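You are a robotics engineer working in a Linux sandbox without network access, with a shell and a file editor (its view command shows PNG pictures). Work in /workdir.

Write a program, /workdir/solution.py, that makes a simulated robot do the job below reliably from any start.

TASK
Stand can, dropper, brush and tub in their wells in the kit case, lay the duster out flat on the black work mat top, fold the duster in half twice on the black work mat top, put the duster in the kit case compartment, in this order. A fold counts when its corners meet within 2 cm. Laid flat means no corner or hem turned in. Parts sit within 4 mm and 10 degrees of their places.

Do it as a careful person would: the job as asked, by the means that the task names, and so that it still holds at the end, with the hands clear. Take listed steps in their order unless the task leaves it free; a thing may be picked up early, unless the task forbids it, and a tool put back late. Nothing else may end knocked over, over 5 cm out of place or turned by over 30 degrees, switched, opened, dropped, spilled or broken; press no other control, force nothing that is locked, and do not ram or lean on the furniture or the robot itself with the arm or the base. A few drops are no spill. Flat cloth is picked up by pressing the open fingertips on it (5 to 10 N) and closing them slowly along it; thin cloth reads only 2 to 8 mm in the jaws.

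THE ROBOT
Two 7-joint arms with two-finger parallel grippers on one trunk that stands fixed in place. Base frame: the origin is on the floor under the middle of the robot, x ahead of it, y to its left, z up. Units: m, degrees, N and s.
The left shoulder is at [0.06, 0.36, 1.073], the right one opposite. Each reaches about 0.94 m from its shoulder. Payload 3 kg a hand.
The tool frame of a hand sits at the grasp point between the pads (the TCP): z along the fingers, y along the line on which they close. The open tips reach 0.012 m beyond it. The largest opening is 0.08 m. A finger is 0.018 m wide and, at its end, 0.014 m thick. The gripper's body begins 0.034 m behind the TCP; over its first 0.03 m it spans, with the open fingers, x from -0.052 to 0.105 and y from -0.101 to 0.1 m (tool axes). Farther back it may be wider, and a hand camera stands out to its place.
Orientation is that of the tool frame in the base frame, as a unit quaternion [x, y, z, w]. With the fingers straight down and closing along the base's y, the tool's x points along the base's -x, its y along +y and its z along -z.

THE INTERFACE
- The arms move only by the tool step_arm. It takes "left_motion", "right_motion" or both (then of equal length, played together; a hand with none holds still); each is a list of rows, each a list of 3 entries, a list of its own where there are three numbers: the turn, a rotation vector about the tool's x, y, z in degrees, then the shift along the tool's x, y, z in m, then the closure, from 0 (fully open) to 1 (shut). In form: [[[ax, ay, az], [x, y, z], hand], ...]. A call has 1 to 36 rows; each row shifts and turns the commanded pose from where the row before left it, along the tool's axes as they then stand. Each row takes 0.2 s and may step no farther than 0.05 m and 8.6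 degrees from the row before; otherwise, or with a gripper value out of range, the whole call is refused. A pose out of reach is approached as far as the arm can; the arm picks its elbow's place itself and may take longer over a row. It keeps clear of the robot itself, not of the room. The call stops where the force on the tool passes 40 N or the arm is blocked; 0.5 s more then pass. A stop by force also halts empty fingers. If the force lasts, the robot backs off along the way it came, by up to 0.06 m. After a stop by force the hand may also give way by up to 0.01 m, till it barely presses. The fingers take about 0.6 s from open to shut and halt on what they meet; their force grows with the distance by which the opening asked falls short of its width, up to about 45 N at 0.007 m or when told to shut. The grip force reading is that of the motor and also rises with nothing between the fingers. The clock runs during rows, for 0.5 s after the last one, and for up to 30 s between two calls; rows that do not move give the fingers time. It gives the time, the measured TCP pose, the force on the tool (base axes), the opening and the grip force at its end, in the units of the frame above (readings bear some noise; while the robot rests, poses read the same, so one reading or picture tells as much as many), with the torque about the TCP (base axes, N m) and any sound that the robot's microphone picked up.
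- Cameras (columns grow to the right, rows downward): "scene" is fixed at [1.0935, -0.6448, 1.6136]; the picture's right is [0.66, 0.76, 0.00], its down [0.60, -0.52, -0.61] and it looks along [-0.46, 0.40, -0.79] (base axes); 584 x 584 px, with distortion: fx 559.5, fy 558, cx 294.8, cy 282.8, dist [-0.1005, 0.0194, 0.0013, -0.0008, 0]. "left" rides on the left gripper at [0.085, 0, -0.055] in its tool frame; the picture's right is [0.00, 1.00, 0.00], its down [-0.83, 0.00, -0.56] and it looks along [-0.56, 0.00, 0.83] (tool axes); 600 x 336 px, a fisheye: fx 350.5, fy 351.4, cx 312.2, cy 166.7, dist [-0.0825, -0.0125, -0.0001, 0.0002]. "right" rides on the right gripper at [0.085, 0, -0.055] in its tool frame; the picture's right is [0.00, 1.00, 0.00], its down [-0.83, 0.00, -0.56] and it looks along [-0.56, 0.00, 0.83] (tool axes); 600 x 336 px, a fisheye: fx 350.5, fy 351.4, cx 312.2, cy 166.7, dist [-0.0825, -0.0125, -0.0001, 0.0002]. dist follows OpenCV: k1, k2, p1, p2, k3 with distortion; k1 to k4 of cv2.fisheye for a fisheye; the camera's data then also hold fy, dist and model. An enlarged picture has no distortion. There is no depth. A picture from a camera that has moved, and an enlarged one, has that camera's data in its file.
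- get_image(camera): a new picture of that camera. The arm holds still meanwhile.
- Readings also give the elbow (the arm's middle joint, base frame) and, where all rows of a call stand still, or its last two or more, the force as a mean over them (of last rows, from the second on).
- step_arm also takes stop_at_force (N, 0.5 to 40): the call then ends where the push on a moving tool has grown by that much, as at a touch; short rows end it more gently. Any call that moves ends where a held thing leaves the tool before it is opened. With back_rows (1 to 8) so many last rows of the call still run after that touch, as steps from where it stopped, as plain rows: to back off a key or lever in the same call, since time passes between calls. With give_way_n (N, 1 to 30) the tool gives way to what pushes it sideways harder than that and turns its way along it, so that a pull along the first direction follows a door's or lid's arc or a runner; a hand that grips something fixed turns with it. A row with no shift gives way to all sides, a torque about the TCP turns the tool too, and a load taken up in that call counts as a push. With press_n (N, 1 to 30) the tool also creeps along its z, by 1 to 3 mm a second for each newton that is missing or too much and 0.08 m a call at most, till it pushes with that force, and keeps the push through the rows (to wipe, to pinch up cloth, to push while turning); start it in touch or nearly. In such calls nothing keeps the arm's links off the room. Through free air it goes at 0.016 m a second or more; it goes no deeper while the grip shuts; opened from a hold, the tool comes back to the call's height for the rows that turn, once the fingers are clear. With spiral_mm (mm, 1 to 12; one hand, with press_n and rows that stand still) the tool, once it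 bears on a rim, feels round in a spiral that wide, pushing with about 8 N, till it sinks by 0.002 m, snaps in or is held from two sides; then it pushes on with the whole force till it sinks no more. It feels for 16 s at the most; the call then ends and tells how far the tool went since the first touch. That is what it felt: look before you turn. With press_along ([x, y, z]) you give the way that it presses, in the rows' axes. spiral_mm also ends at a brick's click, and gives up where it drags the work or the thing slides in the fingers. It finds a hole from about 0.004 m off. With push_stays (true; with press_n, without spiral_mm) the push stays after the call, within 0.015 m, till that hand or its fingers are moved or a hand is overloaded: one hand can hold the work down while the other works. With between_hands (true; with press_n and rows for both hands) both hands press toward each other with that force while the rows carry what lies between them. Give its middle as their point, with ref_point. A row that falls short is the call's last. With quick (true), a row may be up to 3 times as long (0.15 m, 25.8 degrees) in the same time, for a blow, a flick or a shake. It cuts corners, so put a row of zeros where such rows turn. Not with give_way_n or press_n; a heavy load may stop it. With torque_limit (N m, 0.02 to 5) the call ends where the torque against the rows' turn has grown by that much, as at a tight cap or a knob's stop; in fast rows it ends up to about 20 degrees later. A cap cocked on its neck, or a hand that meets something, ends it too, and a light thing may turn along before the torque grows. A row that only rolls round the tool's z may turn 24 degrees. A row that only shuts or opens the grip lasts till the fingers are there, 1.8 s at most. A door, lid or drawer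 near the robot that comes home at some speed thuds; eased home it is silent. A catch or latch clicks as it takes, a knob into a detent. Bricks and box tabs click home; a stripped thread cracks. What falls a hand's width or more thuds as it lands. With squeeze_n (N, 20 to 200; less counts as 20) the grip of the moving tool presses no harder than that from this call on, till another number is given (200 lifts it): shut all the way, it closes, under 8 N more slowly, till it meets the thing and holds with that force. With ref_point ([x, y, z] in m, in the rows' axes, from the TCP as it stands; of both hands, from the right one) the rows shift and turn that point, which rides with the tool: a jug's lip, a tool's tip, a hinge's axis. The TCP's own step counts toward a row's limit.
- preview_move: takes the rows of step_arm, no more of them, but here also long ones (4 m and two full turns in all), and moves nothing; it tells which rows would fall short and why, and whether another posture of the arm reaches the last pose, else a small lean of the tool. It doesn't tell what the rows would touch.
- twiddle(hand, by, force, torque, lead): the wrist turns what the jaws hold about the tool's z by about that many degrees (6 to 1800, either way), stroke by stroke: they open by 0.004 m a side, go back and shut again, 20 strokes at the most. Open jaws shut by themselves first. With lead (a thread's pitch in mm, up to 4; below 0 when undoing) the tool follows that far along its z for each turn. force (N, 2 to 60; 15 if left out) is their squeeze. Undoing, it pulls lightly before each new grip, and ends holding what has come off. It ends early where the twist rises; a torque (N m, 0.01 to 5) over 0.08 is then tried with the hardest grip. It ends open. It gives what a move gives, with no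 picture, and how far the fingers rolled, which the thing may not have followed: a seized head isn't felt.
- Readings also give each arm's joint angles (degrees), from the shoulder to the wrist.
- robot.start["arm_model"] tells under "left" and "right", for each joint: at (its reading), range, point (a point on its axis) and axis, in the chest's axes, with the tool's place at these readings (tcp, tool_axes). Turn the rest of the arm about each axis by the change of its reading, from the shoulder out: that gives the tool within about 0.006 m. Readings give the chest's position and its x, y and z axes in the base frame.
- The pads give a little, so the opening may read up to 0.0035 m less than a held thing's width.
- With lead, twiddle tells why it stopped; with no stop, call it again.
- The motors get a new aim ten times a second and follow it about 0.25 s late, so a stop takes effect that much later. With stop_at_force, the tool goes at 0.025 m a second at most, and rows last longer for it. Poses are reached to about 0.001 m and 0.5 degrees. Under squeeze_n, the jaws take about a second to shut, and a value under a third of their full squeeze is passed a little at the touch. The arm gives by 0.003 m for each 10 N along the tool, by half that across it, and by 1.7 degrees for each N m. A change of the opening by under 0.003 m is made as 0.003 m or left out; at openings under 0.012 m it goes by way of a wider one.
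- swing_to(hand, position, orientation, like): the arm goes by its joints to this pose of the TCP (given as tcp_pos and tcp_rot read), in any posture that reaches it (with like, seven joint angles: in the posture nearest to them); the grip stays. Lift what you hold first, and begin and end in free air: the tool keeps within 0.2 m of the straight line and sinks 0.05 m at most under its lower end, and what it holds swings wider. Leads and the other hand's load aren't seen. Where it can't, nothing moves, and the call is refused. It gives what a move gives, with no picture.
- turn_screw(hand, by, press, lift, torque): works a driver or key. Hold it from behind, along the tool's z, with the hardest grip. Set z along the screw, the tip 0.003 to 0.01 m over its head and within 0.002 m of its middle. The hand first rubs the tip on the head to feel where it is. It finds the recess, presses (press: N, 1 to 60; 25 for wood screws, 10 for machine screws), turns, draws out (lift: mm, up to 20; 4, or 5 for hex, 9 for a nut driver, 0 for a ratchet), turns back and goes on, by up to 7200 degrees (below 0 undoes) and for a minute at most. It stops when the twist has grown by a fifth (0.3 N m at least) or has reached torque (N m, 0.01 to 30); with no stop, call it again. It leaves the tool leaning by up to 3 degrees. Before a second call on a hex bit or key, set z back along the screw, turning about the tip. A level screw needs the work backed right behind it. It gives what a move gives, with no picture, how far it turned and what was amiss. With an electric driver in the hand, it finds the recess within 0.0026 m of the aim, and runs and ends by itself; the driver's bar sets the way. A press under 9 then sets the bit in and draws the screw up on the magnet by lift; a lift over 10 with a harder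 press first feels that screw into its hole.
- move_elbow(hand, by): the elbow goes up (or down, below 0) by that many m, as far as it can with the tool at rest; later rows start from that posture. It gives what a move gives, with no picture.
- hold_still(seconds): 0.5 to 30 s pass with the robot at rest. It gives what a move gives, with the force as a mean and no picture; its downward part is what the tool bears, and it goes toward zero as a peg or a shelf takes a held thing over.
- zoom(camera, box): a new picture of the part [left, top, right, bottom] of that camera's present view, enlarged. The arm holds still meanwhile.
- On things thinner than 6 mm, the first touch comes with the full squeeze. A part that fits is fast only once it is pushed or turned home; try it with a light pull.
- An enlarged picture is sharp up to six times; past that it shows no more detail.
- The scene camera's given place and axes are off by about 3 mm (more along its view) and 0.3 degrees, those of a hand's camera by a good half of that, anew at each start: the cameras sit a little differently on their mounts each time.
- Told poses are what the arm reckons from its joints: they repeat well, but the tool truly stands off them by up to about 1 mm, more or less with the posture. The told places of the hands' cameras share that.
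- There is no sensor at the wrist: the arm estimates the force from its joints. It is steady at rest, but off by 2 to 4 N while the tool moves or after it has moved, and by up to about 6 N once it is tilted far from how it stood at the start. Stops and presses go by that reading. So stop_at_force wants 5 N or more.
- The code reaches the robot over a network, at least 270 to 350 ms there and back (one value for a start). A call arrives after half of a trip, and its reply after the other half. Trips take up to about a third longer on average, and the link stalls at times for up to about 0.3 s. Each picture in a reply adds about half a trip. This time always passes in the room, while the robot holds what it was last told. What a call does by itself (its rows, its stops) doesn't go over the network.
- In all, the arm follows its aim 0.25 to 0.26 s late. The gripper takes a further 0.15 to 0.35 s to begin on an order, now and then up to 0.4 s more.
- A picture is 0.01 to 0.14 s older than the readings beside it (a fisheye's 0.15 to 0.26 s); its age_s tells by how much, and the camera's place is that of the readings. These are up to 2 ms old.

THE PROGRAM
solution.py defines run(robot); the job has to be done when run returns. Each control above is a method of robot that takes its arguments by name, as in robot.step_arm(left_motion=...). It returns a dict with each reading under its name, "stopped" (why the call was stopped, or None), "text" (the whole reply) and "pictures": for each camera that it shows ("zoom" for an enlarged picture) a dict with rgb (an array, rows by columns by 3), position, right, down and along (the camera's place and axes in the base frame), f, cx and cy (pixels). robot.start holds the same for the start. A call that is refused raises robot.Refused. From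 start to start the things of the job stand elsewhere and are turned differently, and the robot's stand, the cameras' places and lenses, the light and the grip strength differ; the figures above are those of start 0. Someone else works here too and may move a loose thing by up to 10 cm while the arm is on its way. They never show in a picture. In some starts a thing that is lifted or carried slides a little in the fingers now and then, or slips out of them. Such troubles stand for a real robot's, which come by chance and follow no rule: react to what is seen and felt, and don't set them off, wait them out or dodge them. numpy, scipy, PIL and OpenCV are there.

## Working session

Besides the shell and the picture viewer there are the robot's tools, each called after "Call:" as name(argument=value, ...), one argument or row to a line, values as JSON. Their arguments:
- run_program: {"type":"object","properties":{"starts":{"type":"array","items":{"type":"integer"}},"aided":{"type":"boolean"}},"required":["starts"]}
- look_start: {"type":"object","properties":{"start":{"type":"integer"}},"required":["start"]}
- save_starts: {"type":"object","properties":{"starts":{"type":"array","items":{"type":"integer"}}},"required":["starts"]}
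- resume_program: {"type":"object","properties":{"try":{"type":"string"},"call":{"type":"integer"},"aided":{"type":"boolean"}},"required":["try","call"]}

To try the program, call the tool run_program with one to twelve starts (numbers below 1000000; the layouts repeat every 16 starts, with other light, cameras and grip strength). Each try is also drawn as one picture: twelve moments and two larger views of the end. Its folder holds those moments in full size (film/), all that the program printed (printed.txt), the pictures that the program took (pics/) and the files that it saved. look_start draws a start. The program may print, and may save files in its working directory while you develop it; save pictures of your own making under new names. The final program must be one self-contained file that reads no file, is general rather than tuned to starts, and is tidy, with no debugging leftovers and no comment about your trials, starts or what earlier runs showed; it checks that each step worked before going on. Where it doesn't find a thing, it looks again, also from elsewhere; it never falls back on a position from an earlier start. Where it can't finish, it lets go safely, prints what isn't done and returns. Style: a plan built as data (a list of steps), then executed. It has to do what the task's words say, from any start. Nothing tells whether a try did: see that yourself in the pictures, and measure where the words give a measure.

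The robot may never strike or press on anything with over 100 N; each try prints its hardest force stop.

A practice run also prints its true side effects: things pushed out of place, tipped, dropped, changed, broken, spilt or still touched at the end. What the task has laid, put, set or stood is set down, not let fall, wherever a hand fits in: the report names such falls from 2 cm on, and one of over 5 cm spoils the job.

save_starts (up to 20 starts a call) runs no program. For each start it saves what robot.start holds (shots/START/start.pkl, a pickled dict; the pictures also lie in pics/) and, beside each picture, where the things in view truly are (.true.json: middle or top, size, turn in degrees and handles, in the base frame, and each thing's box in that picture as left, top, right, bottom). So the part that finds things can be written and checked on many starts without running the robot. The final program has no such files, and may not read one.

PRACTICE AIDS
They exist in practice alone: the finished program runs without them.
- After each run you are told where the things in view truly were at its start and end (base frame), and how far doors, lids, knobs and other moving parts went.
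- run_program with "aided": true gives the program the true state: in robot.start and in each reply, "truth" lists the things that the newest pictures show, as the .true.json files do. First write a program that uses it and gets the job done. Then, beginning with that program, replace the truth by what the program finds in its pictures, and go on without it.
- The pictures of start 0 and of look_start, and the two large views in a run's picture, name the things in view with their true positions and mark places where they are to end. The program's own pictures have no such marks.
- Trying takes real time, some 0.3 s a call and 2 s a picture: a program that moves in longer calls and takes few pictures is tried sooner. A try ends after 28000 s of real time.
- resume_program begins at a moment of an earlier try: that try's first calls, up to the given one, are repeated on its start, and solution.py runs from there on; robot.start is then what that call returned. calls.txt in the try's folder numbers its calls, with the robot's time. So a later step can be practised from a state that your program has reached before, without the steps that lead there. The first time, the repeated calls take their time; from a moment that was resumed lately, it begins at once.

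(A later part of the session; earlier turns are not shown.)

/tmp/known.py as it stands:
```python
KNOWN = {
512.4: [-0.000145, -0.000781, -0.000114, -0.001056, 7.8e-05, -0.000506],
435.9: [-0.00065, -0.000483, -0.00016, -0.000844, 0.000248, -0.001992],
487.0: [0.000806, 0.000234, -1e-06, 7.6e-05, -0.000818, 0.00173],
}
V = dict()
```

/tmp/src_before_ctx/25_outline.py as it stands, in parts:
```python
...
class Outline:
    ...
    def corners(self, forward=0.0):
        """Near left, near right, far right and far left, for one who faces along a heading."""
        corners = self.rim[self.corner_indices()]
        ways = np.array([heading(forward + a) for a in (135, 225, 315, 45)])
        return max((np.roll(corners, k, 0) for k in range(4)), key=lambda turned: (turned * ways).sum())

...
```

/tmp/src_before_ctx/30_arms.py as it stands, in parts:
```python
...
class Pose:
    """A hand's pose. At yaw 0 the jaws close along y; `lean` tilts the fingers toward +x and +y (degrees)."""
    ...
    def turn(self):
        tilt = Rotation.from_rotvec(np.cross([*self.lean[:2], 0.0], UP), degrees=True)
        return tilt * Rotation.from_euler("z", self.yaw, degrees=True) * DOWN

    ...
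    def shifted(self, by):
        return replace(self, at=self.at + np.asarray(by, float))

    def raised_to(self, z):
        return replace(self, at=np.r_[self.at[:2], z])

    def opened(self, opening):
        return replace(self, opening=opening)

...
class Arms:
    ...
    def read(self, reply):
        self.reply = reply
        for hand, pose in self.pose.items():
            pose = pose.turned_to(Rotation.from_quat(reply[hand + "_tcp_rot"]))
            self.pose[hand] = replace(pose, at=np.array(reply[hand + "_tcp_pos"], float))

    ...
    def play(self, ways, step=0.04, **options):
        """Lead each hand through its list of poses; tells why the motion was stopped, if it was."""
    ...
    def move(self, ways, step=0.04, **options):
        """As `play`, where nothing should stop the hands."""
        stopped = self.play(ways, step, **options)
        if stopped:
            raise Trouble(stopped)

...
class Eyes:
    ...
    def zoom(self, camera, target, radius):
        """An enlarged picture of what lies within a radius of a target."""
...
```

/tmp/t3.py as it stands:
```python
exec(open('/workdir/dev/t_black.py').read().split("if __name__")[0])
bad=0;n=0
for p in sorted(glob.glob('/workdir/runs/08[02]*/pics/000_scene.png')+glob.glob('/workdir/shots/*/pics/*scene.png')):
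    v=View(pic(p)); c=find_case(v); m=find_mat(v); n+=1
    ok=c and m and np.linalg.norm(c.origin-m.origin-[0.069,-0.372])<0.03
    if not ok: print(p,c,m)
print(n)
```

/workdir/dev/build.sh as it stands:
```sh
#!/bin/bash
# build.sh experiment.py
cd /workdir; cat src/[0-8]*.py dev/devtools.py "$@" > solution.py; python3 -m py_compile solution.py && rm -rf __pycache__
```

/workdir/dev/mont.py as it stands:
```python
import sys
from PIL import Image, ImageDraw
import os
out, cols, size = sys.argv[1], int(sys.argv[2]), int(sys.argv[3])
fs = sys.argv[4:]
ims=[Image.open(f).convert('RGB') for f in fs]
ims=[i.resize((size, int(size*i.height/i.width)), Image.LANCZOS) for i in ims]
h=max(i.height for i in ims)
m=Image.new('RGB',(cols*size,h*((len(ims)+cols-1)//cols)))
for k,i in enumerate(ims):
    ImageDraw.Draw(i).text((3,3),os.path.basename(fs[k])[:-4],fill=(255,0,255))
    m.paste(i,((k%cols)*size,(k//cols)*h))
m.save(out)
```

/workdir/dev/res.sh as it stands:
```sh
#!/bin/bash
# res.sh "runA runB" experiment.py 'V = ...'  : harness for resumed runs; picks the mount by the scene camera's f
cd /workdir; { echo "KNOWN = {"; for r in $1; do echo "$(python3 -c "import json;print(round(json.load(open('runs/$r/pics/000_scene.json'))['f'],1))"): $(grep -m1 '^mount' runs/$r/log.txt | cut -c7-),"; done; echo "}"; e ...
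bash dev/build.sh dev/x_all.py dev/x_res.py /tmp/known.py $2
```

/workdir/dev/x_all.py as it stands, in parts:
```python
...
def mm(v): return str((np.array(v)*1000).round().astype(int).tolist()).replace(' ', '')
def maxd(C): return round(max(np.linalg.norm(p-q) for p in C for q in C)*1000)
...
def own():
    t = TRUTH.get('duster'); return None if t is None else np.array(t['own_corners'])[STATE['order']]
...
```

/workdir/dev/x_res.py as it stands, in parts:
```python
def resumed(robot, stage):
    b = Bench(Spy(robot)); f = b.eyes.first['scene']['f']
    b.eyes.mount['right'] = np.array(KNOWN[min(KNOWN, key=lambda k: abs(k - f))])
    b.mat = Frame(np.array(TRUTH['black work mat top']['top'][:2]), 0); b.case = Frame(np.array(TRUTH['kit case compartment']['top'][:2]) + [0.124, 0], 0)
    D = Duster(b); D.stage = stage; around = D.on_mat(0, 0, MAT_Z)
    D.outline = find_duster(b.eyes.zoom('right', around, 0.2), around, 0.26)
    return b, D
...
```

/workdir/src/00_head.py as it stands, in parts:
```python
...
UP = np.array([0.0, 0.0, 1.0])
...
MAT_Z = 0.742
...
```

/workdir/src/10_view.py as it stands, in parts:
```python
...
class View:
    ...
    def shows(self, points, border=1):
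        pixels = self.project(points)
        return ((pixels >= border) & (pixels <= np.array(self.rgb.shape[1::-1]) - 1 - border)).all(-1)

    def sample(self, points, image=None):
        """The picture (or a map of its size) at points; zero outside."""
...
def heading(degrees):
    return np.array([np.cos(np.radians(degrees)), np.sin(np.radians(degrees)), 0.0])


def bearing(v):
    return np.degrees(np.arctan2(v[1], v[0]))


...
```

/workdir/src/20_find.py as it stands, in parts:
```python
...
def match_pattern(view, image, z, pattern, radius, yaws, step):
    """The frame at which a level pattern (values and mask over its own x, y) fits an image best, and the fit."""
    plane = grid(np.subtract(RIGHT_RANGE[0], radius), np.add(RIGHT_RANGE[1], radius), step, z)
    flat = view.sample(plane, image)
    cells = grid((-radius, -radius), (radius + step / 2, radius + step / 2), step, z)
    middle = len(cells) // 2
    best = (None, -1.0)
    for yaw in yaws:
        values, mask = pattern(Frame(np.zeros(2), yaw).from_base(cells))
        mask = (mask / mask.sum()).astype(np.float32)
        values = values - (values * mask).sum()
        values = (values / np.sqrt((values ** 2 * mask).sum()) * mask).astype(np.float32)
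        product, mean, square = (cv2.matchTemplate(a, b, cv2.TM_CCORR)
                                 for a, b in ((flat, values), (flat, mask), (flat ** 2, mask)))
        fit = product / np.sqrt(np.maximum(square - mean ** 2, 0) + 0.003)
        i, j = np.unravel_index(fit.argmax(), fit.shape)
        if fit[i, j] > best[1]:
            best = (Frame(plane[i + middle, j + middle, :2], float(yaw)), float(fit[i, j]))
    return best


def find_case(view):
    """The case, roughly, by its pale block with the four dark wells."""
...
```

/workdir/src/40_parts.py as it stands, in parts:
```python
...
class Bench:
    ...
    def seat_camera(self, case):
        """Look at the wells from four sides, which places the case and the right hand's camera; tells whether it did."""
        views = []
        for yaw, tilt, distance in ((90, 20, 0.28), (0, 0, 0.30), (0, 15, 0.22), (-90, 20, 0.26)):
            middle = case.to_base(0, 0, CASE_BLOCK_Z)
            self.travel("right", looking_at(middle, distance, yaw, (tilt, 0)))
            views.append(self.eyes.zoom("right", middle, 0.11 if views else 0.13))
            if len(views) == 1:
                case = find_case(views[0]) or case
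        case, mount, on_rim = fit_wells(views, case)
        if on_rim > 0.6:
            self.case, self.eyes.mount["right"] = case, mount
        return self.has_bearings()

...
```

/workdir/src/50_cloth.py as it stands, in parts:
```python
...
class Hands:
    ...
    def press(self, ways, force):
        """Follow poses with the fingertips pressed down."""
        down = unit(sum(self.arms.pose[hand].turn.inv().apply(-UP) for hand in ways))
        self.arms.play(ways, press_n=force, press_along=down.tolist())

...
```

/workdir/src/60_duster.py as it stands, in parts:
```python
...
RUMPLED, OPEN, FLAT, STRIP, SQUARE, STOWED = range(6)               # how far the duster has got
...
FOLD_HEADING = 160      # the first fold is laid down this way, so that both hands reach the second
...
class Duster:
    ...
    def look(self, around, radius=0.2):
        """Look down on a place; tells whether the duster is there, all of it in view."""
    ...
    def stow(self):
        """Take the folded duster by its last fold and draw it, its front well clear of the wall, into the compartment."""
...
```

View /tmp/m.png

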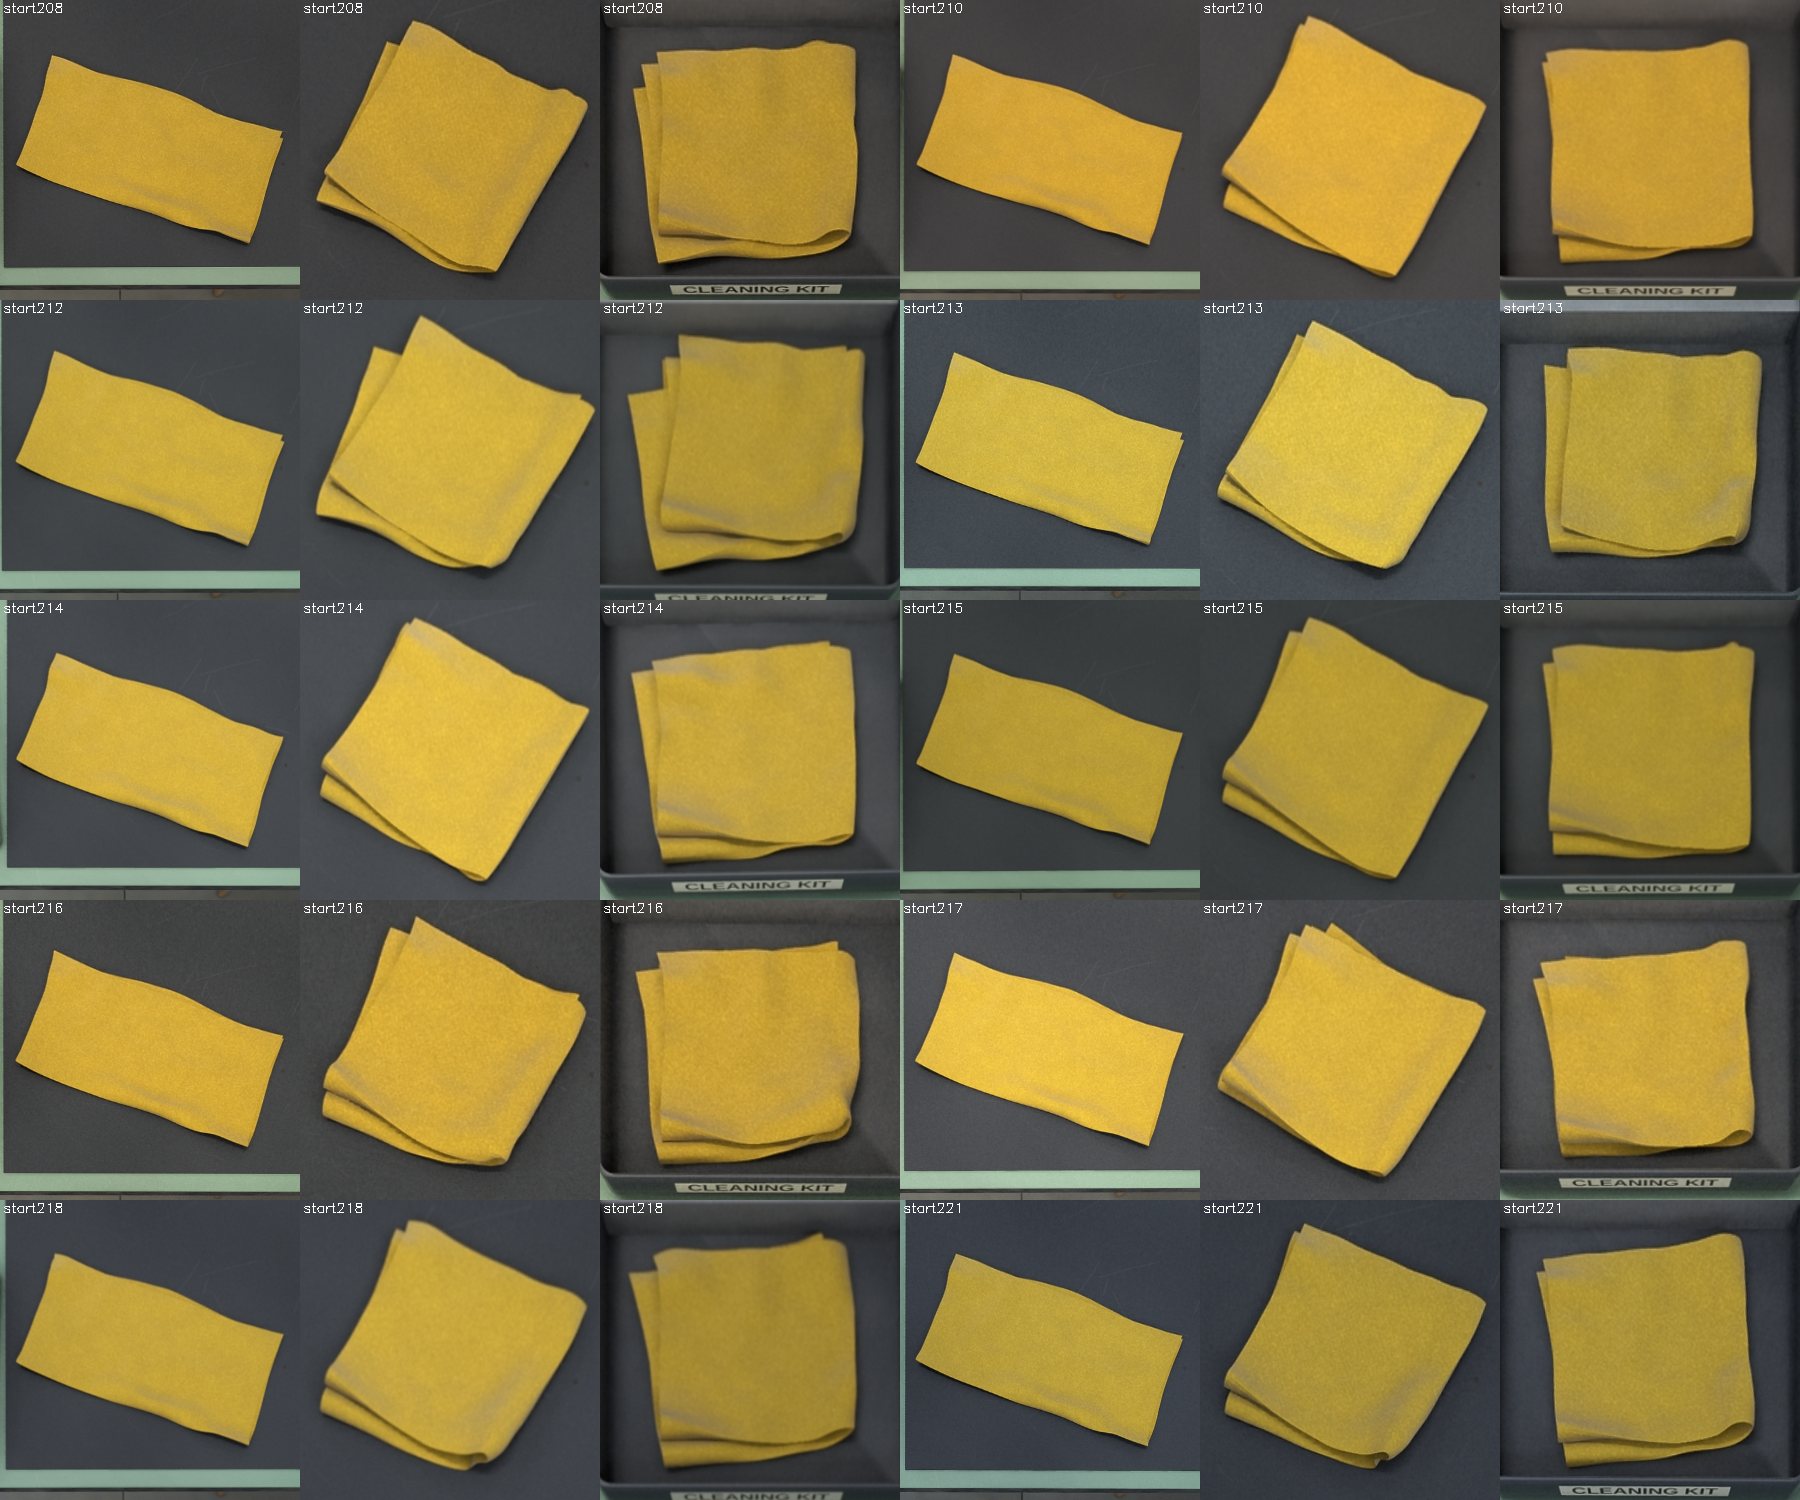

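```bash
cd /workdir && cat dev/s.sh dev/x_s4.py; cat dev/g.sh; cat runs/081_start1/printed.txt; grep -n "def fold_once" -A16 runs/061_start14/solution.py | tail -20; python3 dev/mont.py /tmp/m2.png 2 584 runs/082_start211/pics/000_scene.png runs/082_start212/pics/000_scene.png
```

```text
#!/bin/bash
cd /workdir; bash dev/res.sh "070_start1 070_start11 070_start15" dev/x_s4.py "V = $1"
def stow2(self, depth=0.019, clear=0.006, lean=8, deeper=(), ease=0.012, pics=False, low=0.0, side=0.0, only=False):
    case, rim, middle, H, A = self.bench.case, self.outline.rim, self.outline.middle, self.hands, self.arms
    corners = self.outline.corners(FOLD_HEADING - 90)
    out, along = heading(bearing(corners[0] - corners[1]) + 90), heading(case.yaw - 90)
    middle = middle + side * np.cross(out, UP)
    edge = middle + out * ((rim - middle) @ out)[np.abs(np.cross(rim - middle, out)[:, 2]) < 0.012].max()
    x, wall = np.mean(CASE_COMPARTMENT, 0)[0] + 0.004, CASE_OUTLINE[1][1]
    gap = depth + clear
    def show():
        print(f"w{A.width('right')*1e3:.1f}/g{A.reply['right_gripper_force']:.0f}/z{A.pose['right'].at[2]*1e3:.1f}", end=' ')
        if pics: self.eyes.zoom('right', A.pose['right'].at - 0.008 * UP, 0.03); self.eyes.zoom('scene', A.pose['right'].at, 0.06)
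    H.pinch({"right": nip("right", edge + (clear - gap / 2) * out, bearing(out), -30, gap, -lean * out[:2], TOUCH_Z + 0.002)}, {"right": out}); show()
    z0 = A.pose['right'].at[2]
    for up, inward in deeper:
        raised = H.held['right'].shifted(up * UP - inward * out)
        A.move({'right': [raised]}, step=0.006)
        if pics: show()
        lowp = raised.raised_to(z0 + low)
        A.move({'right': [raised.opened(ease)] * 3 + [lowp.opened(ease)] + [lowp.opened(w) for w in (0.008, 0, 0, 0)]}, step=0.006)
        for _ in range(3):
            if (way := H.regrip('right', 0.08)): A.play({'right': way})
        H.held = {'right': A.pose['right'].opened(0)}; show()
    if only: return
    turn = (bearing(along) - bearing(out) + 180) % 360 - 180
    stations = ((0.11, 0.785, 0), (0.07, 0.815, -8), (0.035, 0.835, -12), (-0.02, 0.835, -12), (-0.08, 0.815, -8), (-0.125, 0.785, 0), (-0.158, 0.765, 8))
    way = [H.placed(H.middle() + 0.02 * out, 0.775)] + [H.placed(case.to_base(x, wall + y, 0), z, turn, lean * along) for y, z, lean in stations]
    H.carry(way, step=0.011); show()
    H.release(opening=0.022)
    self.judge(STOWED, case.to_base(x, 0, MAT_Z))
def run(robot):
    b, D = resumed(robot, SQUARE); a = local(D)
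    stow2(D, **V); print(a, local(D), D.stage, round(D.outline.share, 3))
def stow3(self, inset=0.012, gap=0.026, lean=0, yaw=60, pics=False, thickest=0.08, stations=None, undo=True, dz=0.002):
    case, rim, middle, H, A = self.bench.case, self.outline.rim, self.outline.middle, self.hands, self.arms
    corners = self.outline.corners(FOLD_HEADING - 90)
    out, along = heading(bearing(corners[0] - corners[1]) + 90), heading(case.yaw - 90)
    edge = middle + out * ((rim - middle) @ out)[np.abs(np.cross(rim - middle, out)[:, 2]) < 0.012].max()
    x, wall = np.mean(CASE_COMPARTMENT, 0)[0] + 0.004, CASE_OUTLINE[1][1]
    def show():
        print(f"w{A.width('right')*1e3:.1f}/g{A.reply['right_gripper_force']:.0f}/z{A.pose['right'].at[2]*1e3:.1f}", end=' ')
        if pics: self.eyes.look('right'); self.eyes.zoom('scene', A.pose['right'].at, 0.11)
    H.pinch({"right": nip("right", edge - inset * out, bearing(out) + 90, yaw, gap, -lean * out[:2], TOUCH_Z + dz)}, thickest=thickest); show()
    turn = (bearing(along) - bearing(out) + 180) % 360 - 180
    stations = stations or ((0.11, 0.785, 0), (0.07, 0.815, -8), (0.035, 0.835, -12), (-0.02, 0.835, -12), (-0.08, 0.815, -8), (-0.125, 0.785, 0), (-0.158, 0.765, 8))
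    way = [H.placed(H.middle() + 0.02 * out, 0.775)] + [H.placed(case.to_base(x, wall + y, 0), z, turn, lean * along) for y, z, lean in stations]
    H.carry(way[:4], step=0.011); show(); H.carry(way[4:], step=0.011); show()
    if undo: H.nips['right'] = H.nips['right'].shifted(0.002 * UP); H.unpinch(NOWHERE)
    else: H.release(opening=gap)
    self.judge(STOWED, case.to_base(x, 0, MAT_Z))
def run(robot):
    b, D = resumed(robot, SQUARE); a = local(D)
    (stow3 if V.pop('along', 0) else stow2)(D, **V); print(a, local(D), D.stage, round(D.outline.share, 3))
def run(robot):
    b, D = resumed(robot, SQUARE); a = local(D); H = D.hands
    if isinstance(V, list):
        for v in V:
            try: stow2(D, only=True, **v)
            except Trouble as e: print(e)
            H.unpinch(H.outward); D.look(D.on_mat(0, 0, MAT_Z)); print(v, local(D))
        return
    stow2(D, **V); print(a, local(D), D.stage, round(D.outline.share, 3))
def stow4(self, depth=0.019, clear=0.006, lean=8, stations=None, trace=True, step=0.011, first=(0.02, 0.775)):
    case, rim, middle, H, A = self.bench.case, self.outline.rim, self.outline.middle, self.hands, self.arms
    corners = self.outline.corners(FOLD_HEADING - 90)
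    out, along = heading(bearing(corners[0] - corners[1]) + 90), heading(case.yaw - 90)
    edge = middle + out * ((rim - middle) @ out)[np.abs(np.cross(rim - middle, out)[:, 2]) < 0.012].max()
    x, wall = np.mean(CASE_COMPARTMENT, 0)[0] + 0.004, CASE_OUTLINE[1][1]
    gap = depth + clear; C0 = own()
    def show(o):
        self.eyes.zoom('scene', A.pose['right'].at - 0.04 * o, 0.11); C = own()[::-1]; d = C - C[2]
        print(mm(d @ -o), mm(d @ np.cross(UP, o)), mm(C[:, 2] - MAT_Z), '|', end=' ')
    if trace: show(out)
    H.pinch({"right": nip("right", edge + (clear - gap / 2) * out, bearing(out), -30, gap, -lean * out[:2], TOUCH_Z + 0.002)}, {"right": out})
    print(f"w{A.width('right')*1e3:.1f}")
    if trace: show(out); print('pushed', mm((own() - C0)[::-1] @ -out))
    turn = (bearing(along) - bearing(out) + 180) % 360 - 180
    stations = stations or ((0.11, 0.785, 0), (0.07, 0.815, -8), (0.035, 0.835, -12), (-0.02, 0.835, -12), (-0.08, 0.815, -8), (-0.125, 0.785, 0), (-0.158, 0.765, 8))
    way = [H.placed(H.middle() + first[0] * out, first[1])] + [H.placed(case.to_base(x, wall + y, 0), z, turn, lean * along) for y, z, lean in stations]
    if trace:
        for k, at in enumerate(way): H.carry([at], step=step); show(along if k else out)
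    else: H.carry(way, step=step)
    H.release(opening=0.022)
    self.judge(STOWED, case.to_base(x, 0, MAT_Z))
def run(robot):
    b, D = resumed(robot, SQUARE); a = local(D)
    stow4(D, **V); print(a, local(D), D.stage, round(D.outline.share, 3))
#!/bin/bash
cd /workdir; bash dev/res.sh "068_start4 068_start5 068_start6 068_start7 068_start9 068_start10 068_start14" dev/$1.py "V = $2"
[12,7,0,10] [-3,-1,0,7] [3,3,1,2] | w2.0
[13,7,0,6] [-4,-1,0,7] [3,3,1,3] | pushed [12,11,11,7]
[12,7,0,3] [-5,-1,0,5] [3,3,1,3] | [14,8,0,3] [-4,-1,0,4] [3,3,1,3] | [14,8,0,4] [-5,-2,0,5] [3,3,1,4] | [15,8,0,5] [-4,-1,0,5] [3,3,1,3] | [16,9,0,5] [-5,-1,0,5] [1,0,-1,1] | [18,9,0,7] [-7,-1,0,8] [-1,-1,-1,9] | [7,7,0,1] [-8,-2,0,9] [26,10,3,9] | [16,9,0,1] [-7,-2,0,8] [7,5,3,3] | [[6,2],[-1,-7],[-2,0],[-4,5]]13 [[7,-7],[-1,-6],[-1,2],[-5,10]]22 5 0.264
1452:    def fold_once(self):
1453-        """Pinch both ends of the middle line, lift it till the halves hang together, and drape them."""
1454-        corners = self.outline.corners()
1455-        left, right = (corners[0] + corners[3]) / 2, (corners[1] + corners[2]) / 2
1456-        line = bearing(left - right)
1457-        self.hands.pinch({hand: nip(hand, end + 0.002 * heading(line - 90) - side * 0.02 * heading(line), line + 90, -90 * side)
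1458-                          for hand, end, side in zip(SHOULDERS, (left, right), (1, -1))})
1459-        length, toward = (DUSTER_SIDE - GAP) / 2, heading(FOLD_HEADING)
1460-        self.hands.lift(0.04, length + 0.03)
1461-        self.hands.drape(steep_drape(length, 0.012), self.on_mat(-0.045, 0.012, 0.761) + toward * (length - DUSTER_SIDE / 4),
1462-                         toward, FOLD_HEADING - 90 - line, trail=12)
1463-        self.hands.release(toward)
1464-        self.judge(STRIP)
1465-
1466-    def bulges(self, toward):
1467-        """Whether the lowest layer has caught on the right hand's front finger, and so loops out ahead of it."""
1468-        pose, view = self.arms.pose["right"], self.eyes.look("right")
```

View /tmp/m2.png

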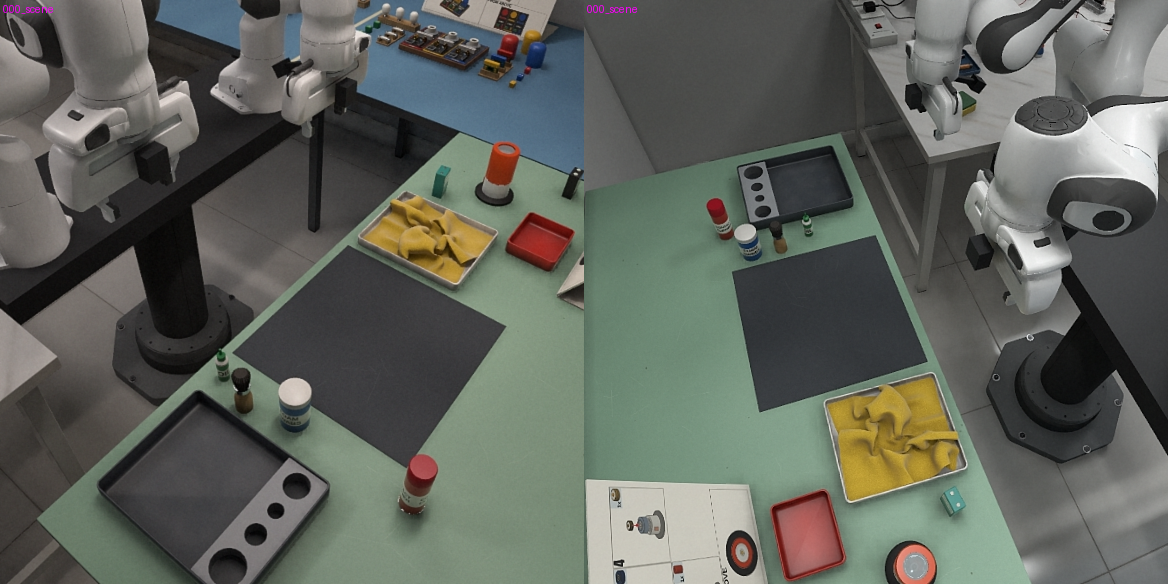

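```bash
cd /workdir && python3 - <<'E'
def sub(f,a,b):
    s=open(f).read(); assert s.count(a)==1,(f,a,s.count(a)); open(f,'w').write(s.replace(a,b))
F='src/20_find.py'; P='src/40_parts.py'
sub(F,"    flat = view.sample(plane, image)\n","    flat = np.where(view.shows(plane), view.sample(plane, image), np.median(image))\n")
sub(P,'''            if len(views) == 1:
                case = find_case(views[0]) or case
''','''            if len(views) == 1 and not (case := find_case(views[0])):
                return False
''')
E
python3 /tmp/t3.py; grep -h -A1 "^#3 zoom" runs/0[78]*/log.txt | grep find_case | grep -c None; cat dev/res.sh; ls dev/x_res* dev/*.py | tr '\n' ' '
```

```text
46
0
#!/bin/bash
# res.sh "runA runB" experiment.py 'V = ...'  : harness for resumed runs; picks the mount by the scene camera's f
cd /workdir; { echo "KNOWN = {"; for r in $1; do echo "$(python3 -c "import json;print(round(json.load(open('runs/$r/pics/000_scene.json'))['f'],1))"): $(grep -m1 '^mount' runs/$r/log.txt | cut -c7-),"; done; echo "}"; echo "$3"; } > /tmp/known.py
bash dev/build.sh dev/x_all.py dev/x_res.py /tmp/known.py $2
dev/base.py dev/devtools.py dev/jp.py dev/lib.py dev/mock.py dev/mock2.py dev/mont.py dev/order.py dev/sq.py dev/sq2.py dev/strip.py dev/t_black.py dev/t_bulge.py dev/t_case.py dev/t_chk.py dev/t_col.py dev/t_dish.py dev/t_f1.py dev/t_f2.py dev/t_f3.py dev/t_f4.py dev/t_f5.py dev/t_f6.py dev/t_fall.py dev/t_find.py dev/t_hand.py dev/t_marg.py dev/t_out.py dev/t_plan.py dev/t_plan2.py dev/t_prof.py dev/t_q2.py dev/t_rec.py dev/t_rings.py dev/t_st.py dev/t_wells.py dev/tops.py dev/util.py dev/x_all.py dev/x_c1.py dev/x_c2.py dev/x_c3.py dev/x_c4.py dev/x_c5.py dev/x_c6.py dev/x_e1.py dev/x_e2.py dev/x_f10.py dev/x_f2.py dev/x_f3.py dev/x_f4.py dev/x_f5.py dev/x_f6.py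 dev/x_f7.py dev/x_f8.py dev/x_f9.py dev/x_g1.py dev/x_l1.py dev/x_m1.py dev/x_m2.py dev/x_p2.py dev/x_parts.py dev/x_pr.py dev/x_pv.py dev/x_q1.py dev/x_q2.py dev/x_r1.py dev/x_r2.py dev/x_res.py dev/x_res.py dev/x_s1.py dev/x_s2.py dev/x_s3.py dev/x_s4.py dev/x_strip.py dev/x_w1.py dev/x_w2.py dev/xlib.py dev/zp.py 
```

```bash
cd /workdir && cat dev/x_res.py; grep -n "===== put\|JUDGE [345]" runs/082_start{208,212,213,216,217,218}/log.txt | cut -c1-120; tail -22 runs/082_start216/calls.txt | cut -c1-150; tail -22 runs/082_start216/log.txt | cut -c1-150
```

```text
def resumed(robot, stage):
    b = Bench(Spy(robot)); f = b.eyes.first['scene']['f']
    b.eyes.mount['right'] = np.array(KNOWN[min(KNOWN, key=lambda k: abs(k - f))])
    b.mat = Frame(np.array(TRUTH['black work mat top']['top'][:2]), 0); b.case = Frame(np.array(TRUTH['kit case compartment']['top'][:2]) + [0.124, 0], 0)
    D = Duster(b); D.stage = stage; around = D.on_mat(0, 0, MAT_Z)
    D.outline = find_duster(b.eyes.zoom('right', around, 0.2), around, 0.26)
    return b, D
def local(D):
    C = own()[:, :2]; Q = D.outline.corners()[:, :2]; m = C.mean(0); Q = np.roll(Q, -np.linalg.norm(Q-m, axis=1).argmin(), 0)
    v = unit(Q[1]-Q[2]+Q[0]-Q[3]); return mm((C-m) @ np.array([[v[1], -v[0]], v]).T) + str(maxd(own()))
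runs/082_start208/log.txt:376:   JUDGE 3 3 0.499 102 None
runs/082_start208/log.txt:389:   JUDGE 4 4 0.256 123 None
runs/082_start208/log.txt:390:===== put the duster in the compartment call 221
runs/082_start208/log.txt:399:   JUDGE 5 5 0.276 140 None
runs/082_start212/log.txt:314:   JUDGE 3 3 0.501 104 None
runs/082_start212/log.txt:330:   JUDGE 4 4 0.269 140 None
runs/082_start212/log.txt:331:===== put the duster in the compartment call 184
runs/082_start212/log.txt:340:   JUDGE 5 5 0.289 133 None
runs/082_start213/log.txt:371:   JUDGE 3 3 0.498 104 None
runs/082_start213/log.txt:385:   JUDGE 4 4 0.248 125 None
runs/082_start213/log.txt:386:===== put the duster in the compartment call 203
runs/082_start213/log.txt:395:   JUDGE 5 5 0.26 124 None
runs/082_start216/log.txt:222:   JUDGE 3 3 0.502 103 None
runs/082_start216/log.txt:238:   JUDGE 4 4 0.264 134 None
runs/082_start216/log.txt:239:===== put the duster in the compartment call 147
runs/082_start216/log.txt:249:   JUDGE 5 5 0.27 119 None
runs/082_start217/log.txt:223:   JUDGE 3 3 0.498 101 None
runs/082_start217/log.txt:236:   JUDGE 4 4 0.248 140 None
runs/082_start217/log.txt:237:===== put the duster in the compartment call 145
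runs/082_start217/log.txt:247:   JUDGE 5 5 0.252 117 None
runs/082_start218/log.txt:217:   JUDGE 3 3 0.495 101 None
runs/082_start218/log.txt:230:   JUDGE 4 4 0.256 148 None
runs/082_start218/log.txt:231:===== put the duster in the compartment call 139
runs/082_start218/log.txt:240:   JUDGE 5 5 0.272 127 None
141 313.5 s step_arm
142 317.4 s step_arm
143 317.7 s get_image
144 318.1 s get_image
145 321.3 s step_arm
146 327.3 s step_arm
147 327.6 s zoom
148 330.9 s step_arm
149 332.6 s step_arm
150 335.4 s step_arm
151 343.4 s step_arm
152 344.9 s step_arm
153 347.9 s step_arm
154 351.4 s step_arm
155 353.9 s swing_to
156 354.2 s zoom
157 356.4 s step_arm
158 356.8 s zoom
159 358.3 s step_arm
160 360.6 s step_arm
161 361.6 s step_arm
162 363.4 s step_arm
#154 t=351.4 real=654 l10,r10   | l [0.5205,0.2505,1.0403] F[1.3,0.0,0.4] w0.04 g0.1 J[51,-13,-36,135,-10,56,-69] | r [0.4898,-0.5164,1.1285] F[-0.3,0
#155 swing_to hand=right,position=[0.4898, -0.5164, 1.1285],orientation=[0.0009999990000015002, 0.9999990000015001, 0.0, 0.000999998999952733],like=[0
#156 zoom camera=right,box=[175, 17, 445, 287]
   JUDGE 5 5 0.27 119 None
#157 t=356.4 real=661 r6   | r [0.7114,-0.5173,0.9674] F[-1.2,0.7,0.5] w0.0799 g0.0 J[-11,21,-3,110,8,34,-20]
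#158 zoom camera=right,box=[157, 0, 467, 310]
    fills_well can True
    fills_well dropper True
    fills_well brush True
    fills_well tub True
    fit_part can [ 0.8004 -0.4447  0.7427] [-0.4  0. ] 0.91 
    sits_at can True
    fit_part dropper [ 0.8012 -0.4909  0.7432] [-1.  -0.5] 0.93 
    sits_at dropper True
    fit_part brush [ 0.8001 -0.5321  0.7422] [-0.1 -0.3] 0.83 
    sits_at brush True
    fit_part tub [ 0.7999 -0.5854  0.7434] [-0.4  0.3] 0.99 
    sits_at tub True
#159 t=358.3 real=664 l1   | l [0.5204,0.2504,1.0403] F[0.4,0.6,-1.1] w0.05 g0.1 J[51,-13,-36,135,-10,56,-69]
#160 t=360.6 real=666 l7   | l [0.4485,0.48,1.0484] F[1.0,-0.2,-0.1] w0.0799 g0.1 J[25,-30,-40,145,-21,60,-44]
#161 t=361.6 real=667 r1   | r [0.7119,-0.517,0.9664] F[-0.1,0.7,-0.6] w0.0799 g0.1 J[-11,21,-3,110,8,34,-20]
#162 t=363.4 real=668 r5   | r [0.4997,-0.4507,1.0199] F[-0.1,0.7,0.3] w0.0799 g0.1 J[-8,-14,-4,142,-1,51,-11]
```

```bash
cd /workdir && cat > dev/x_t1.py <<'E'
def offs(D, ax):
    C = own()[::-1]; d = C - C[2]; return f"x{mm(d @ ax[0])} y{mm(d @ ax[1])} z{mm(C[:,2]-MAT_Z)} c2{mm(C[2] @ np.array(ax).T % 0.1)} ={maxd(C)}"
def poke(D, point, way, lean, yaw, force, z=MAT_Z + 0.003, rows=8):
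    """lowest corner of the shut fingertips at point"""
    pose = Pose(np.zeros(3), yaw, lean, 0.0)
    tips = pose.turn.apply([(x, y, 0.012) for x in (-0.009, 0.009) for y in (-0.014, 0.014)])
    low = tips[tips[:, 2] < tips[:, 2].min() + 0.0005].mean(0)
    pose = pose.shifted(np.r_[point[:2], z] - low); A = D.arms
    A.move({'right': [A.pose['right'].raised_to(max(A.pose['right'].at[2], 0.80)), pose.raised_to(max(A.pose['right'].at[2], 0.80)), pose.shifted(0.015 * UP)]}, step=0.045)
    A.play({'right': [pose]}, step=0.006, stop_at_force=7)
    p = A.pose['right'].opened(0)
    if force: D.hands.press({'right': [p.shifted(way * s) for s in (0, 0, 0, 0, *np.linspace(1 / rows, 1, rows), 1)]}, force)
    else: A.play({'right': [p.shifted(way * s) for s in (*np.linspace(1 / rows, 1, rows), 1)]})
    r = f"z{A.pose['right'].at[2]*1e3 - pose.at[2]*1e3:.1f}"
    A.play({'right': [A.pose['right'].shifted(r * UP) for r in (0.01, 0.06)]}, step=0.02)
    D.eyes.zoom('scene', point, 0.06)
    return r
def run(robot):
    b, D = resumed(robot, SQUARE)
    if V.get('stow'): D.stow(); ax = (heading(0), heading(90))
    else:
        c = D.outline.corners(FOLD_HEADING - 90); a = bearing(c[0] - c[1]) + 90; ax = (heading(a + 90), heading(a + 180))
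    print(offs(D, ax))
    for k, at, way, lean, force in V['pokes']:
        C = own()[::-1]; f = lambda v: v[0] * ax[0] + v[1] * ax[1]
        r = poke(D, C[k] + f(at) * 1e-3, f(way) * 1e-3, f(lean)[:2], bearing(ax[0]), force)
        print(k, at, way, force, r, offs(D, ax))
    D.look(D.outline.middle)
E
cat > dev/t.sh <<'E'
#!/bin/bash
cd /workdir; bash dev/res.sh "070_start1 070_start11 070_start15 082_start208 082_start212 082_start213 082_start216 082_start217 082_start218" dev/$1.py "V = $2"
E
bash dev/t.sh x_t1 "dict(pokes=[(3,(-20,-20),(-8,0),(0,0),3),(3,(-20,-20),(8,0),(0,0),3),(3,(-20,-20),(0,8),(0,0),3),(3,(-20,-20),(0,-8),(0,0),3),(3,(-60,-60),(-8,8),(0,0),3),(3,(-20,-20),(8,-8),(0,0),1.5),(3,(-20,-20),(-8,8),(10,5),3)])"
```

```text
(no output)
```

Call:
resume_program(
  try="070_start1",
  call=148,
  aided=true,
)

```text
start 1: the program ran to its end; ended at 390 s after 41 calls; force stops 0; side effects: none; picture: runs/083_start1/film.png
truly, at the start (base frame, m): spray can middle [0.773, -0.356, 0.794], turned -177.0 degrees; oil dropper middle [0.687, -0.364, 0.777], turned 154.0 degrees; dusting brush middle [0.614, -0.33, 0.786], turned 77.0 degrees; swab tub middle [0.942, -0.356, 0.779], turned -161.0 degrees; duster middle [0.738, 0.13, 0.756], its own corners [[0.653, 0.221, 0.746], [0.634, 0.039, 0.745], [0.844, 0.04, 0.745], [0.845, 0.221, 0.745]], 54% lying open; black work mat top top [0.78, -0.145, 0.742], turned -90.0 degrees; kit case compartment top [0.725, -0.517, 0.744], turned -90.0 degrees; rag dish middle [0.74, 0.13, 0.751], turned -90.0 degrees; new battery middle [0.67, 0.288, 0.771], turned -82.0 degrees; kit case middle [0.76, -0.517, 0.757], turned -90.0 degrees; thick lens middle [0.768, 0.36,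 0.85], turned -90.0 degrees
truly, at the end (base frame, m): spray can middle [0.851, -0.447, 0.798], turned -177.0 degrees; oil dropper middle [0.851, -0.492, 0.781], turned 136.0 degrees; dusting brush middle [0.849, -0.533, 0.789], turned 118.0 degrees; swab tub middle [0.85, -0.588, 0.783], turned -120.0 degrees; duster middle [0.726, -0.204, 0.747], its own corners [[0.819, -0.182, 0.744], [0.807, -0.187, 0.743], [0.81, -0.179, 0.745], [0.81, -0.173, 0.746]], 27% lying open; black work mat top top [0.78, -0.145, 0.742], turned -90.0 degrees; kit case compartment top [0.725, -0.518, 0.744], turned -90.0 degrees; new battery middle [0.67, 0.288, 0.771], turned -82.0 degrees; thick lens middle [0.768, 0.36, 0.85], turned -90.0 degrees; reflector cup middle [0.768, 0.36, 0.833], turned -90.0 degrees; lantern head middle [0.768, 0.36, 0.825], turned -90.0 degrees; light puck middle [0.768, 0.36, 0.826], turned -90.0 degrees; rag dish middle [0.74, 0.13, 0.751], turned -90.0 degrees; lantern body middle [0.768, 0.36, 0.769], turned -90.0 degrees
x[-3,-1,0,7] y[12,7,0,10] z[3,3,1,2] c2[77,93] =13
3 (-20, -20) (-8, 0) 3 z3.2 x[-3,-1,0,8] y[12,7,0,10] z[3,3,1,3] c2[70,94] =13
3 (-20, -20) (8, 0) 3 z2.4 x[-5,-2,0,7] y[12,8,0,10] z[3,3,1,3] c2[78,93] =13
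3 (-20, -20) (0, 8) 3 z2.5 x[-5,-1,0,8] y[12,7,0,10] z[3,3,1,2] c2[78,1] =13
3 (-20, -20) (0, -8) 3 z2.9 x[-4,-1,0,8] y[13,7,0,10] z[3,3,1,2] c2[78,94] =14
3 (-60, -60) (-8, 8) 3 z1.0 x[-3,-1,0,8] y[12,7,0,10] z[3,3,1,2] c2[71,2] =13
3 (-20, -20) (8, -8) 1.5 z3.1 x[-4,-2,0,8] y[13,8,0,10] z[4,3,1,2] c2[80,92] =14
3 (-20, -20) (-8, 8) 3 z2.4 x[-5,-2,0,7] y[13,8,0,11] z[4,3,1,2] c2[72,1] =15
```

```bash
cd /workdir && for f in dev/x_f{2,3,4,5,6,7,8,9,10}.py dev/x_g1.py; do echo "== $f $(date -r $f +%H:%M)"; grep -n "^def \|^V\b\|^    \"\"\"\|^#" $f | cut -c1-230; done; for d in runs/0[2-6]*; do [ -f $d/printed.txt ] && echo "$(basename $d): $(grep -m1 '^V = ' $d/solution.py | cut -c1-110) => $(tail -1 $d/printed.txt | cut -c1-110)"; done | awk -F_ '!s[$1]++' | tail -42
```

```text
== dev/x_f2.py 13:56
2:def rec(**k): log('REC', json.dumps(k, default=lambda v: np.round(v, 5).tolist()))
3:def to_strip(b, D):
18:def fold2(b, D, V):
56:def run(robot):
== dev/x_f3.py 14:42
2:def trials(b, D, n):
28:def run(robot):
== dev/x_f4.py 18:27
1:def run(robot):
== dev/x_f5.py 18:46
8:def run(robot):
== dev/x_f6.py 18:55
1:def run(robot):
== dev/x_f7.py 19:11
6:def run(robot):
== dev/x_f8.py 19:33
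1:def run(robot):
== dev/x_f9.py 19:40
1:def run(robot):
== dev/x_f10.py 20:23
1:def run(robot):
== dev/x_g1.py 21:42
1:def run(robot):
028_start1:  => FAIL Trouble('gave up')
029_start8:  => 0.04 13 0.7 [-2,-9,-8,1] 4.3@36
030_start13:  => [1, 2] [12,0] -2 0.1 z0.7570 F-0.1 hand[10,-6,-1] [[0,0],[0,0],[0,0],[0,0]]
031_start13:  => 0.045 -0.002 10 [[8,4],[7,4],[8,5],[7,4]] [[68,18],[56,12],[57,14],[58,11]] [[64,20],[56,12],[56,14],[57,10]] 
032_start20:  => share 0.955
033_start20:  => FAIL Trouble('the left arm fell short') 7.7@27/9.0@37
034_start20:  => end [[-13,23],[19,3],[-6,-33],[-1,6]] 57 0.285 0.764 8.5@28
035_start20:  =>   done [[4,5],[4,-1],[8,-23],[-15,19]] 48 0.257
036_start20:  => B 56 [-2,1]  15.7@0/15.7@1 [[2,44],[4,-46],[-4,-71],[-2,74]] [[7,-8],[-1,-14],[1,-32],[13,16]]
037_start1:  => end0 160:..... 150:....c 140:....c 130:....c
038_start0:  => f1 [6,1][2,0] w3.2/4.2 f2 14 [[-1,6],[-7,2],[2,-7],[6,0]] w9.1 end 14
039_start2:  => {'mode': 'hang'} [[4,2],[2,-6],[-6,2],[0,2]]11 [[13,-16],[-5,5],[-12,15],[4,-4]]40 5 0.274
040_start2:  => {'gap': 0.029} [[4,2],[2,-6],[-6,2],[0,2]]11 [[6,1],[-1,-5],[-7,1],[1,3]]13 5 0.263
041_start1:  => 
042_start14:  => ['row 1 (row 1: the arm would meet the other arm; short by 0.146 m and 0']
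043_start9:  => [[9,1],[3,-7],[-7,1],[-5,5]]16 [[9,1],[1,-5],[-6,-2],[-4,6]]15 5 0.264
044_start9:  => [[9,1],[3,-7],[-7,1],[-5,5]]16 [[9,0],[2,-5],[-6,-3],[-5,7]]16 5 0.264
045_start9:  => [[9,1],[3,-7],[-7,1],[-5,5]]16 [[8,2],[1,-6],[-6,-2],[-4,6]]15 5 0.261
046_start9:  => [[9,1],[3,-7],[-7,1],[-5,5]]16 [[10,0],[1,-3],[-7,-2],[-5,6]]17 5 0.263
047_start6:  => [[7,2],[-2,-5],[-6,2],[1,2]]13 [[9,2],[-4,-4],[-5,-1],[1,3]]15 5 0.257
048_start6:  => [[7,2],[-2,-5],[-6,2],[1,2]]13 [[7,1],[-2,-3],[-5,-2],[0,3]]13 5 0.26
049_start2:  => [[4,2],[2,-6],[-6,2],[0,2]]11 [[6,0],[0,-4],[-6,1],[1,3]]12 5 0.264
050_start12:  => [39.6, 40.2] [[1,2],[1,-7],[-12,4],[9,1]]21 4
051_start12:  => <run_path>.Trouble: stopped in row 15 (left hand): the force on the tool passed its limit at 40 N (the reading
052_start12:  => free [[110,11,1],[92,14,1],[73,25,1],[107,19,1]] 39
053_start7:  => free [[107,8,1],[104,6,1],[84,19,1],[106,11,2]] 26
054_start12:  => 1 [[112,11,1],[96,12,2],[70,5,1],[114,16,1]] 45
055_start7:  => 1 [[112,11,1],[108,7,1],[88,19,1],[112,14,1]] 24
056_start7:  => hang [15,-10,-25,22] 48; {} [5,-8,-27,16] 45; {lean:20} [5,-12,-29,12] 42; {} [8,-7,-27,16] 43; {apart:-0.008}
057_start12:  => hang [22,1,-31,25] 57; {} [14,-9,-33,16] 51; {lean:20} [10,-12,-34,11] 49; {} [16,-6,-28,17] 47; {apart:-0.008
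058_start7:  => held [111,107,87,110] 26 4.0; upright [106,102,82,106] 26 4.0; open [106,102,82,106] 26 8.4; shut [107,103,82,
059_start12:  => held [112,95,75,114] 40 3.9; upright [106,89,70,108] 40 3.9; open [107,85,65,107] 45 8.1; shut [105,83,63,106]
060_start14:  => <run_path>.Trouble: the left arm fell short
061_start14:  => [[9,-10],[4,0],[-5,9],[-9,1]]25 5
062_start14:  => 23.5/8: w8.5 g42 d29; 19/8: w7.9 g28 d29; 15/8: w2.0 g42 d30; 19/3: w2.0 g42 d30; 19/13: w2.0 g30 d30; 23.5/8:
063_start9:  => 23.5/8: w6.7 g15 d17; 19/8: w4.3 g20 d17; 15/8: w4.3 g20 d16; 19/3: w4.1 g23 d17; 19/13: w4.1 g18 d16; 23.5/8:
064_start12:  => lift [[91,-9],[-91,21],[-87,24],[94,-3]] 186 [3.6, 4.2]; hang [[17,3],[-1,-3],[-14,4],[23,8]] 37 [3.6, 4.2]; d
065_start7:  => lift [[90,-7],[-90,19],[-87,24],[91,-5]] 183 [3.6, 4.4]; hang [[22,7],[5,0],[-14,5],[27,7]] 40 [3.6, 4.4]; dra
066_start13:  => [True, True, True, True, True] 289
067_start17:  => [True, True, True, True, True] 68
068_start1:  => f1 [6,2][4,1] w3.4/4.9 f2 15 [[0,4],[-8,3],[1,-8],[7,1]] w4.0 end 16
069_start7: V = dict(probe=1, nips=(0.010, 24, 0.013, 10)) => lift [-90,92,89,-92] [-14,-10,-13,-20] [3.8, 4.4] end [1,3,14,0] [5,11,3,0] 14 
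```

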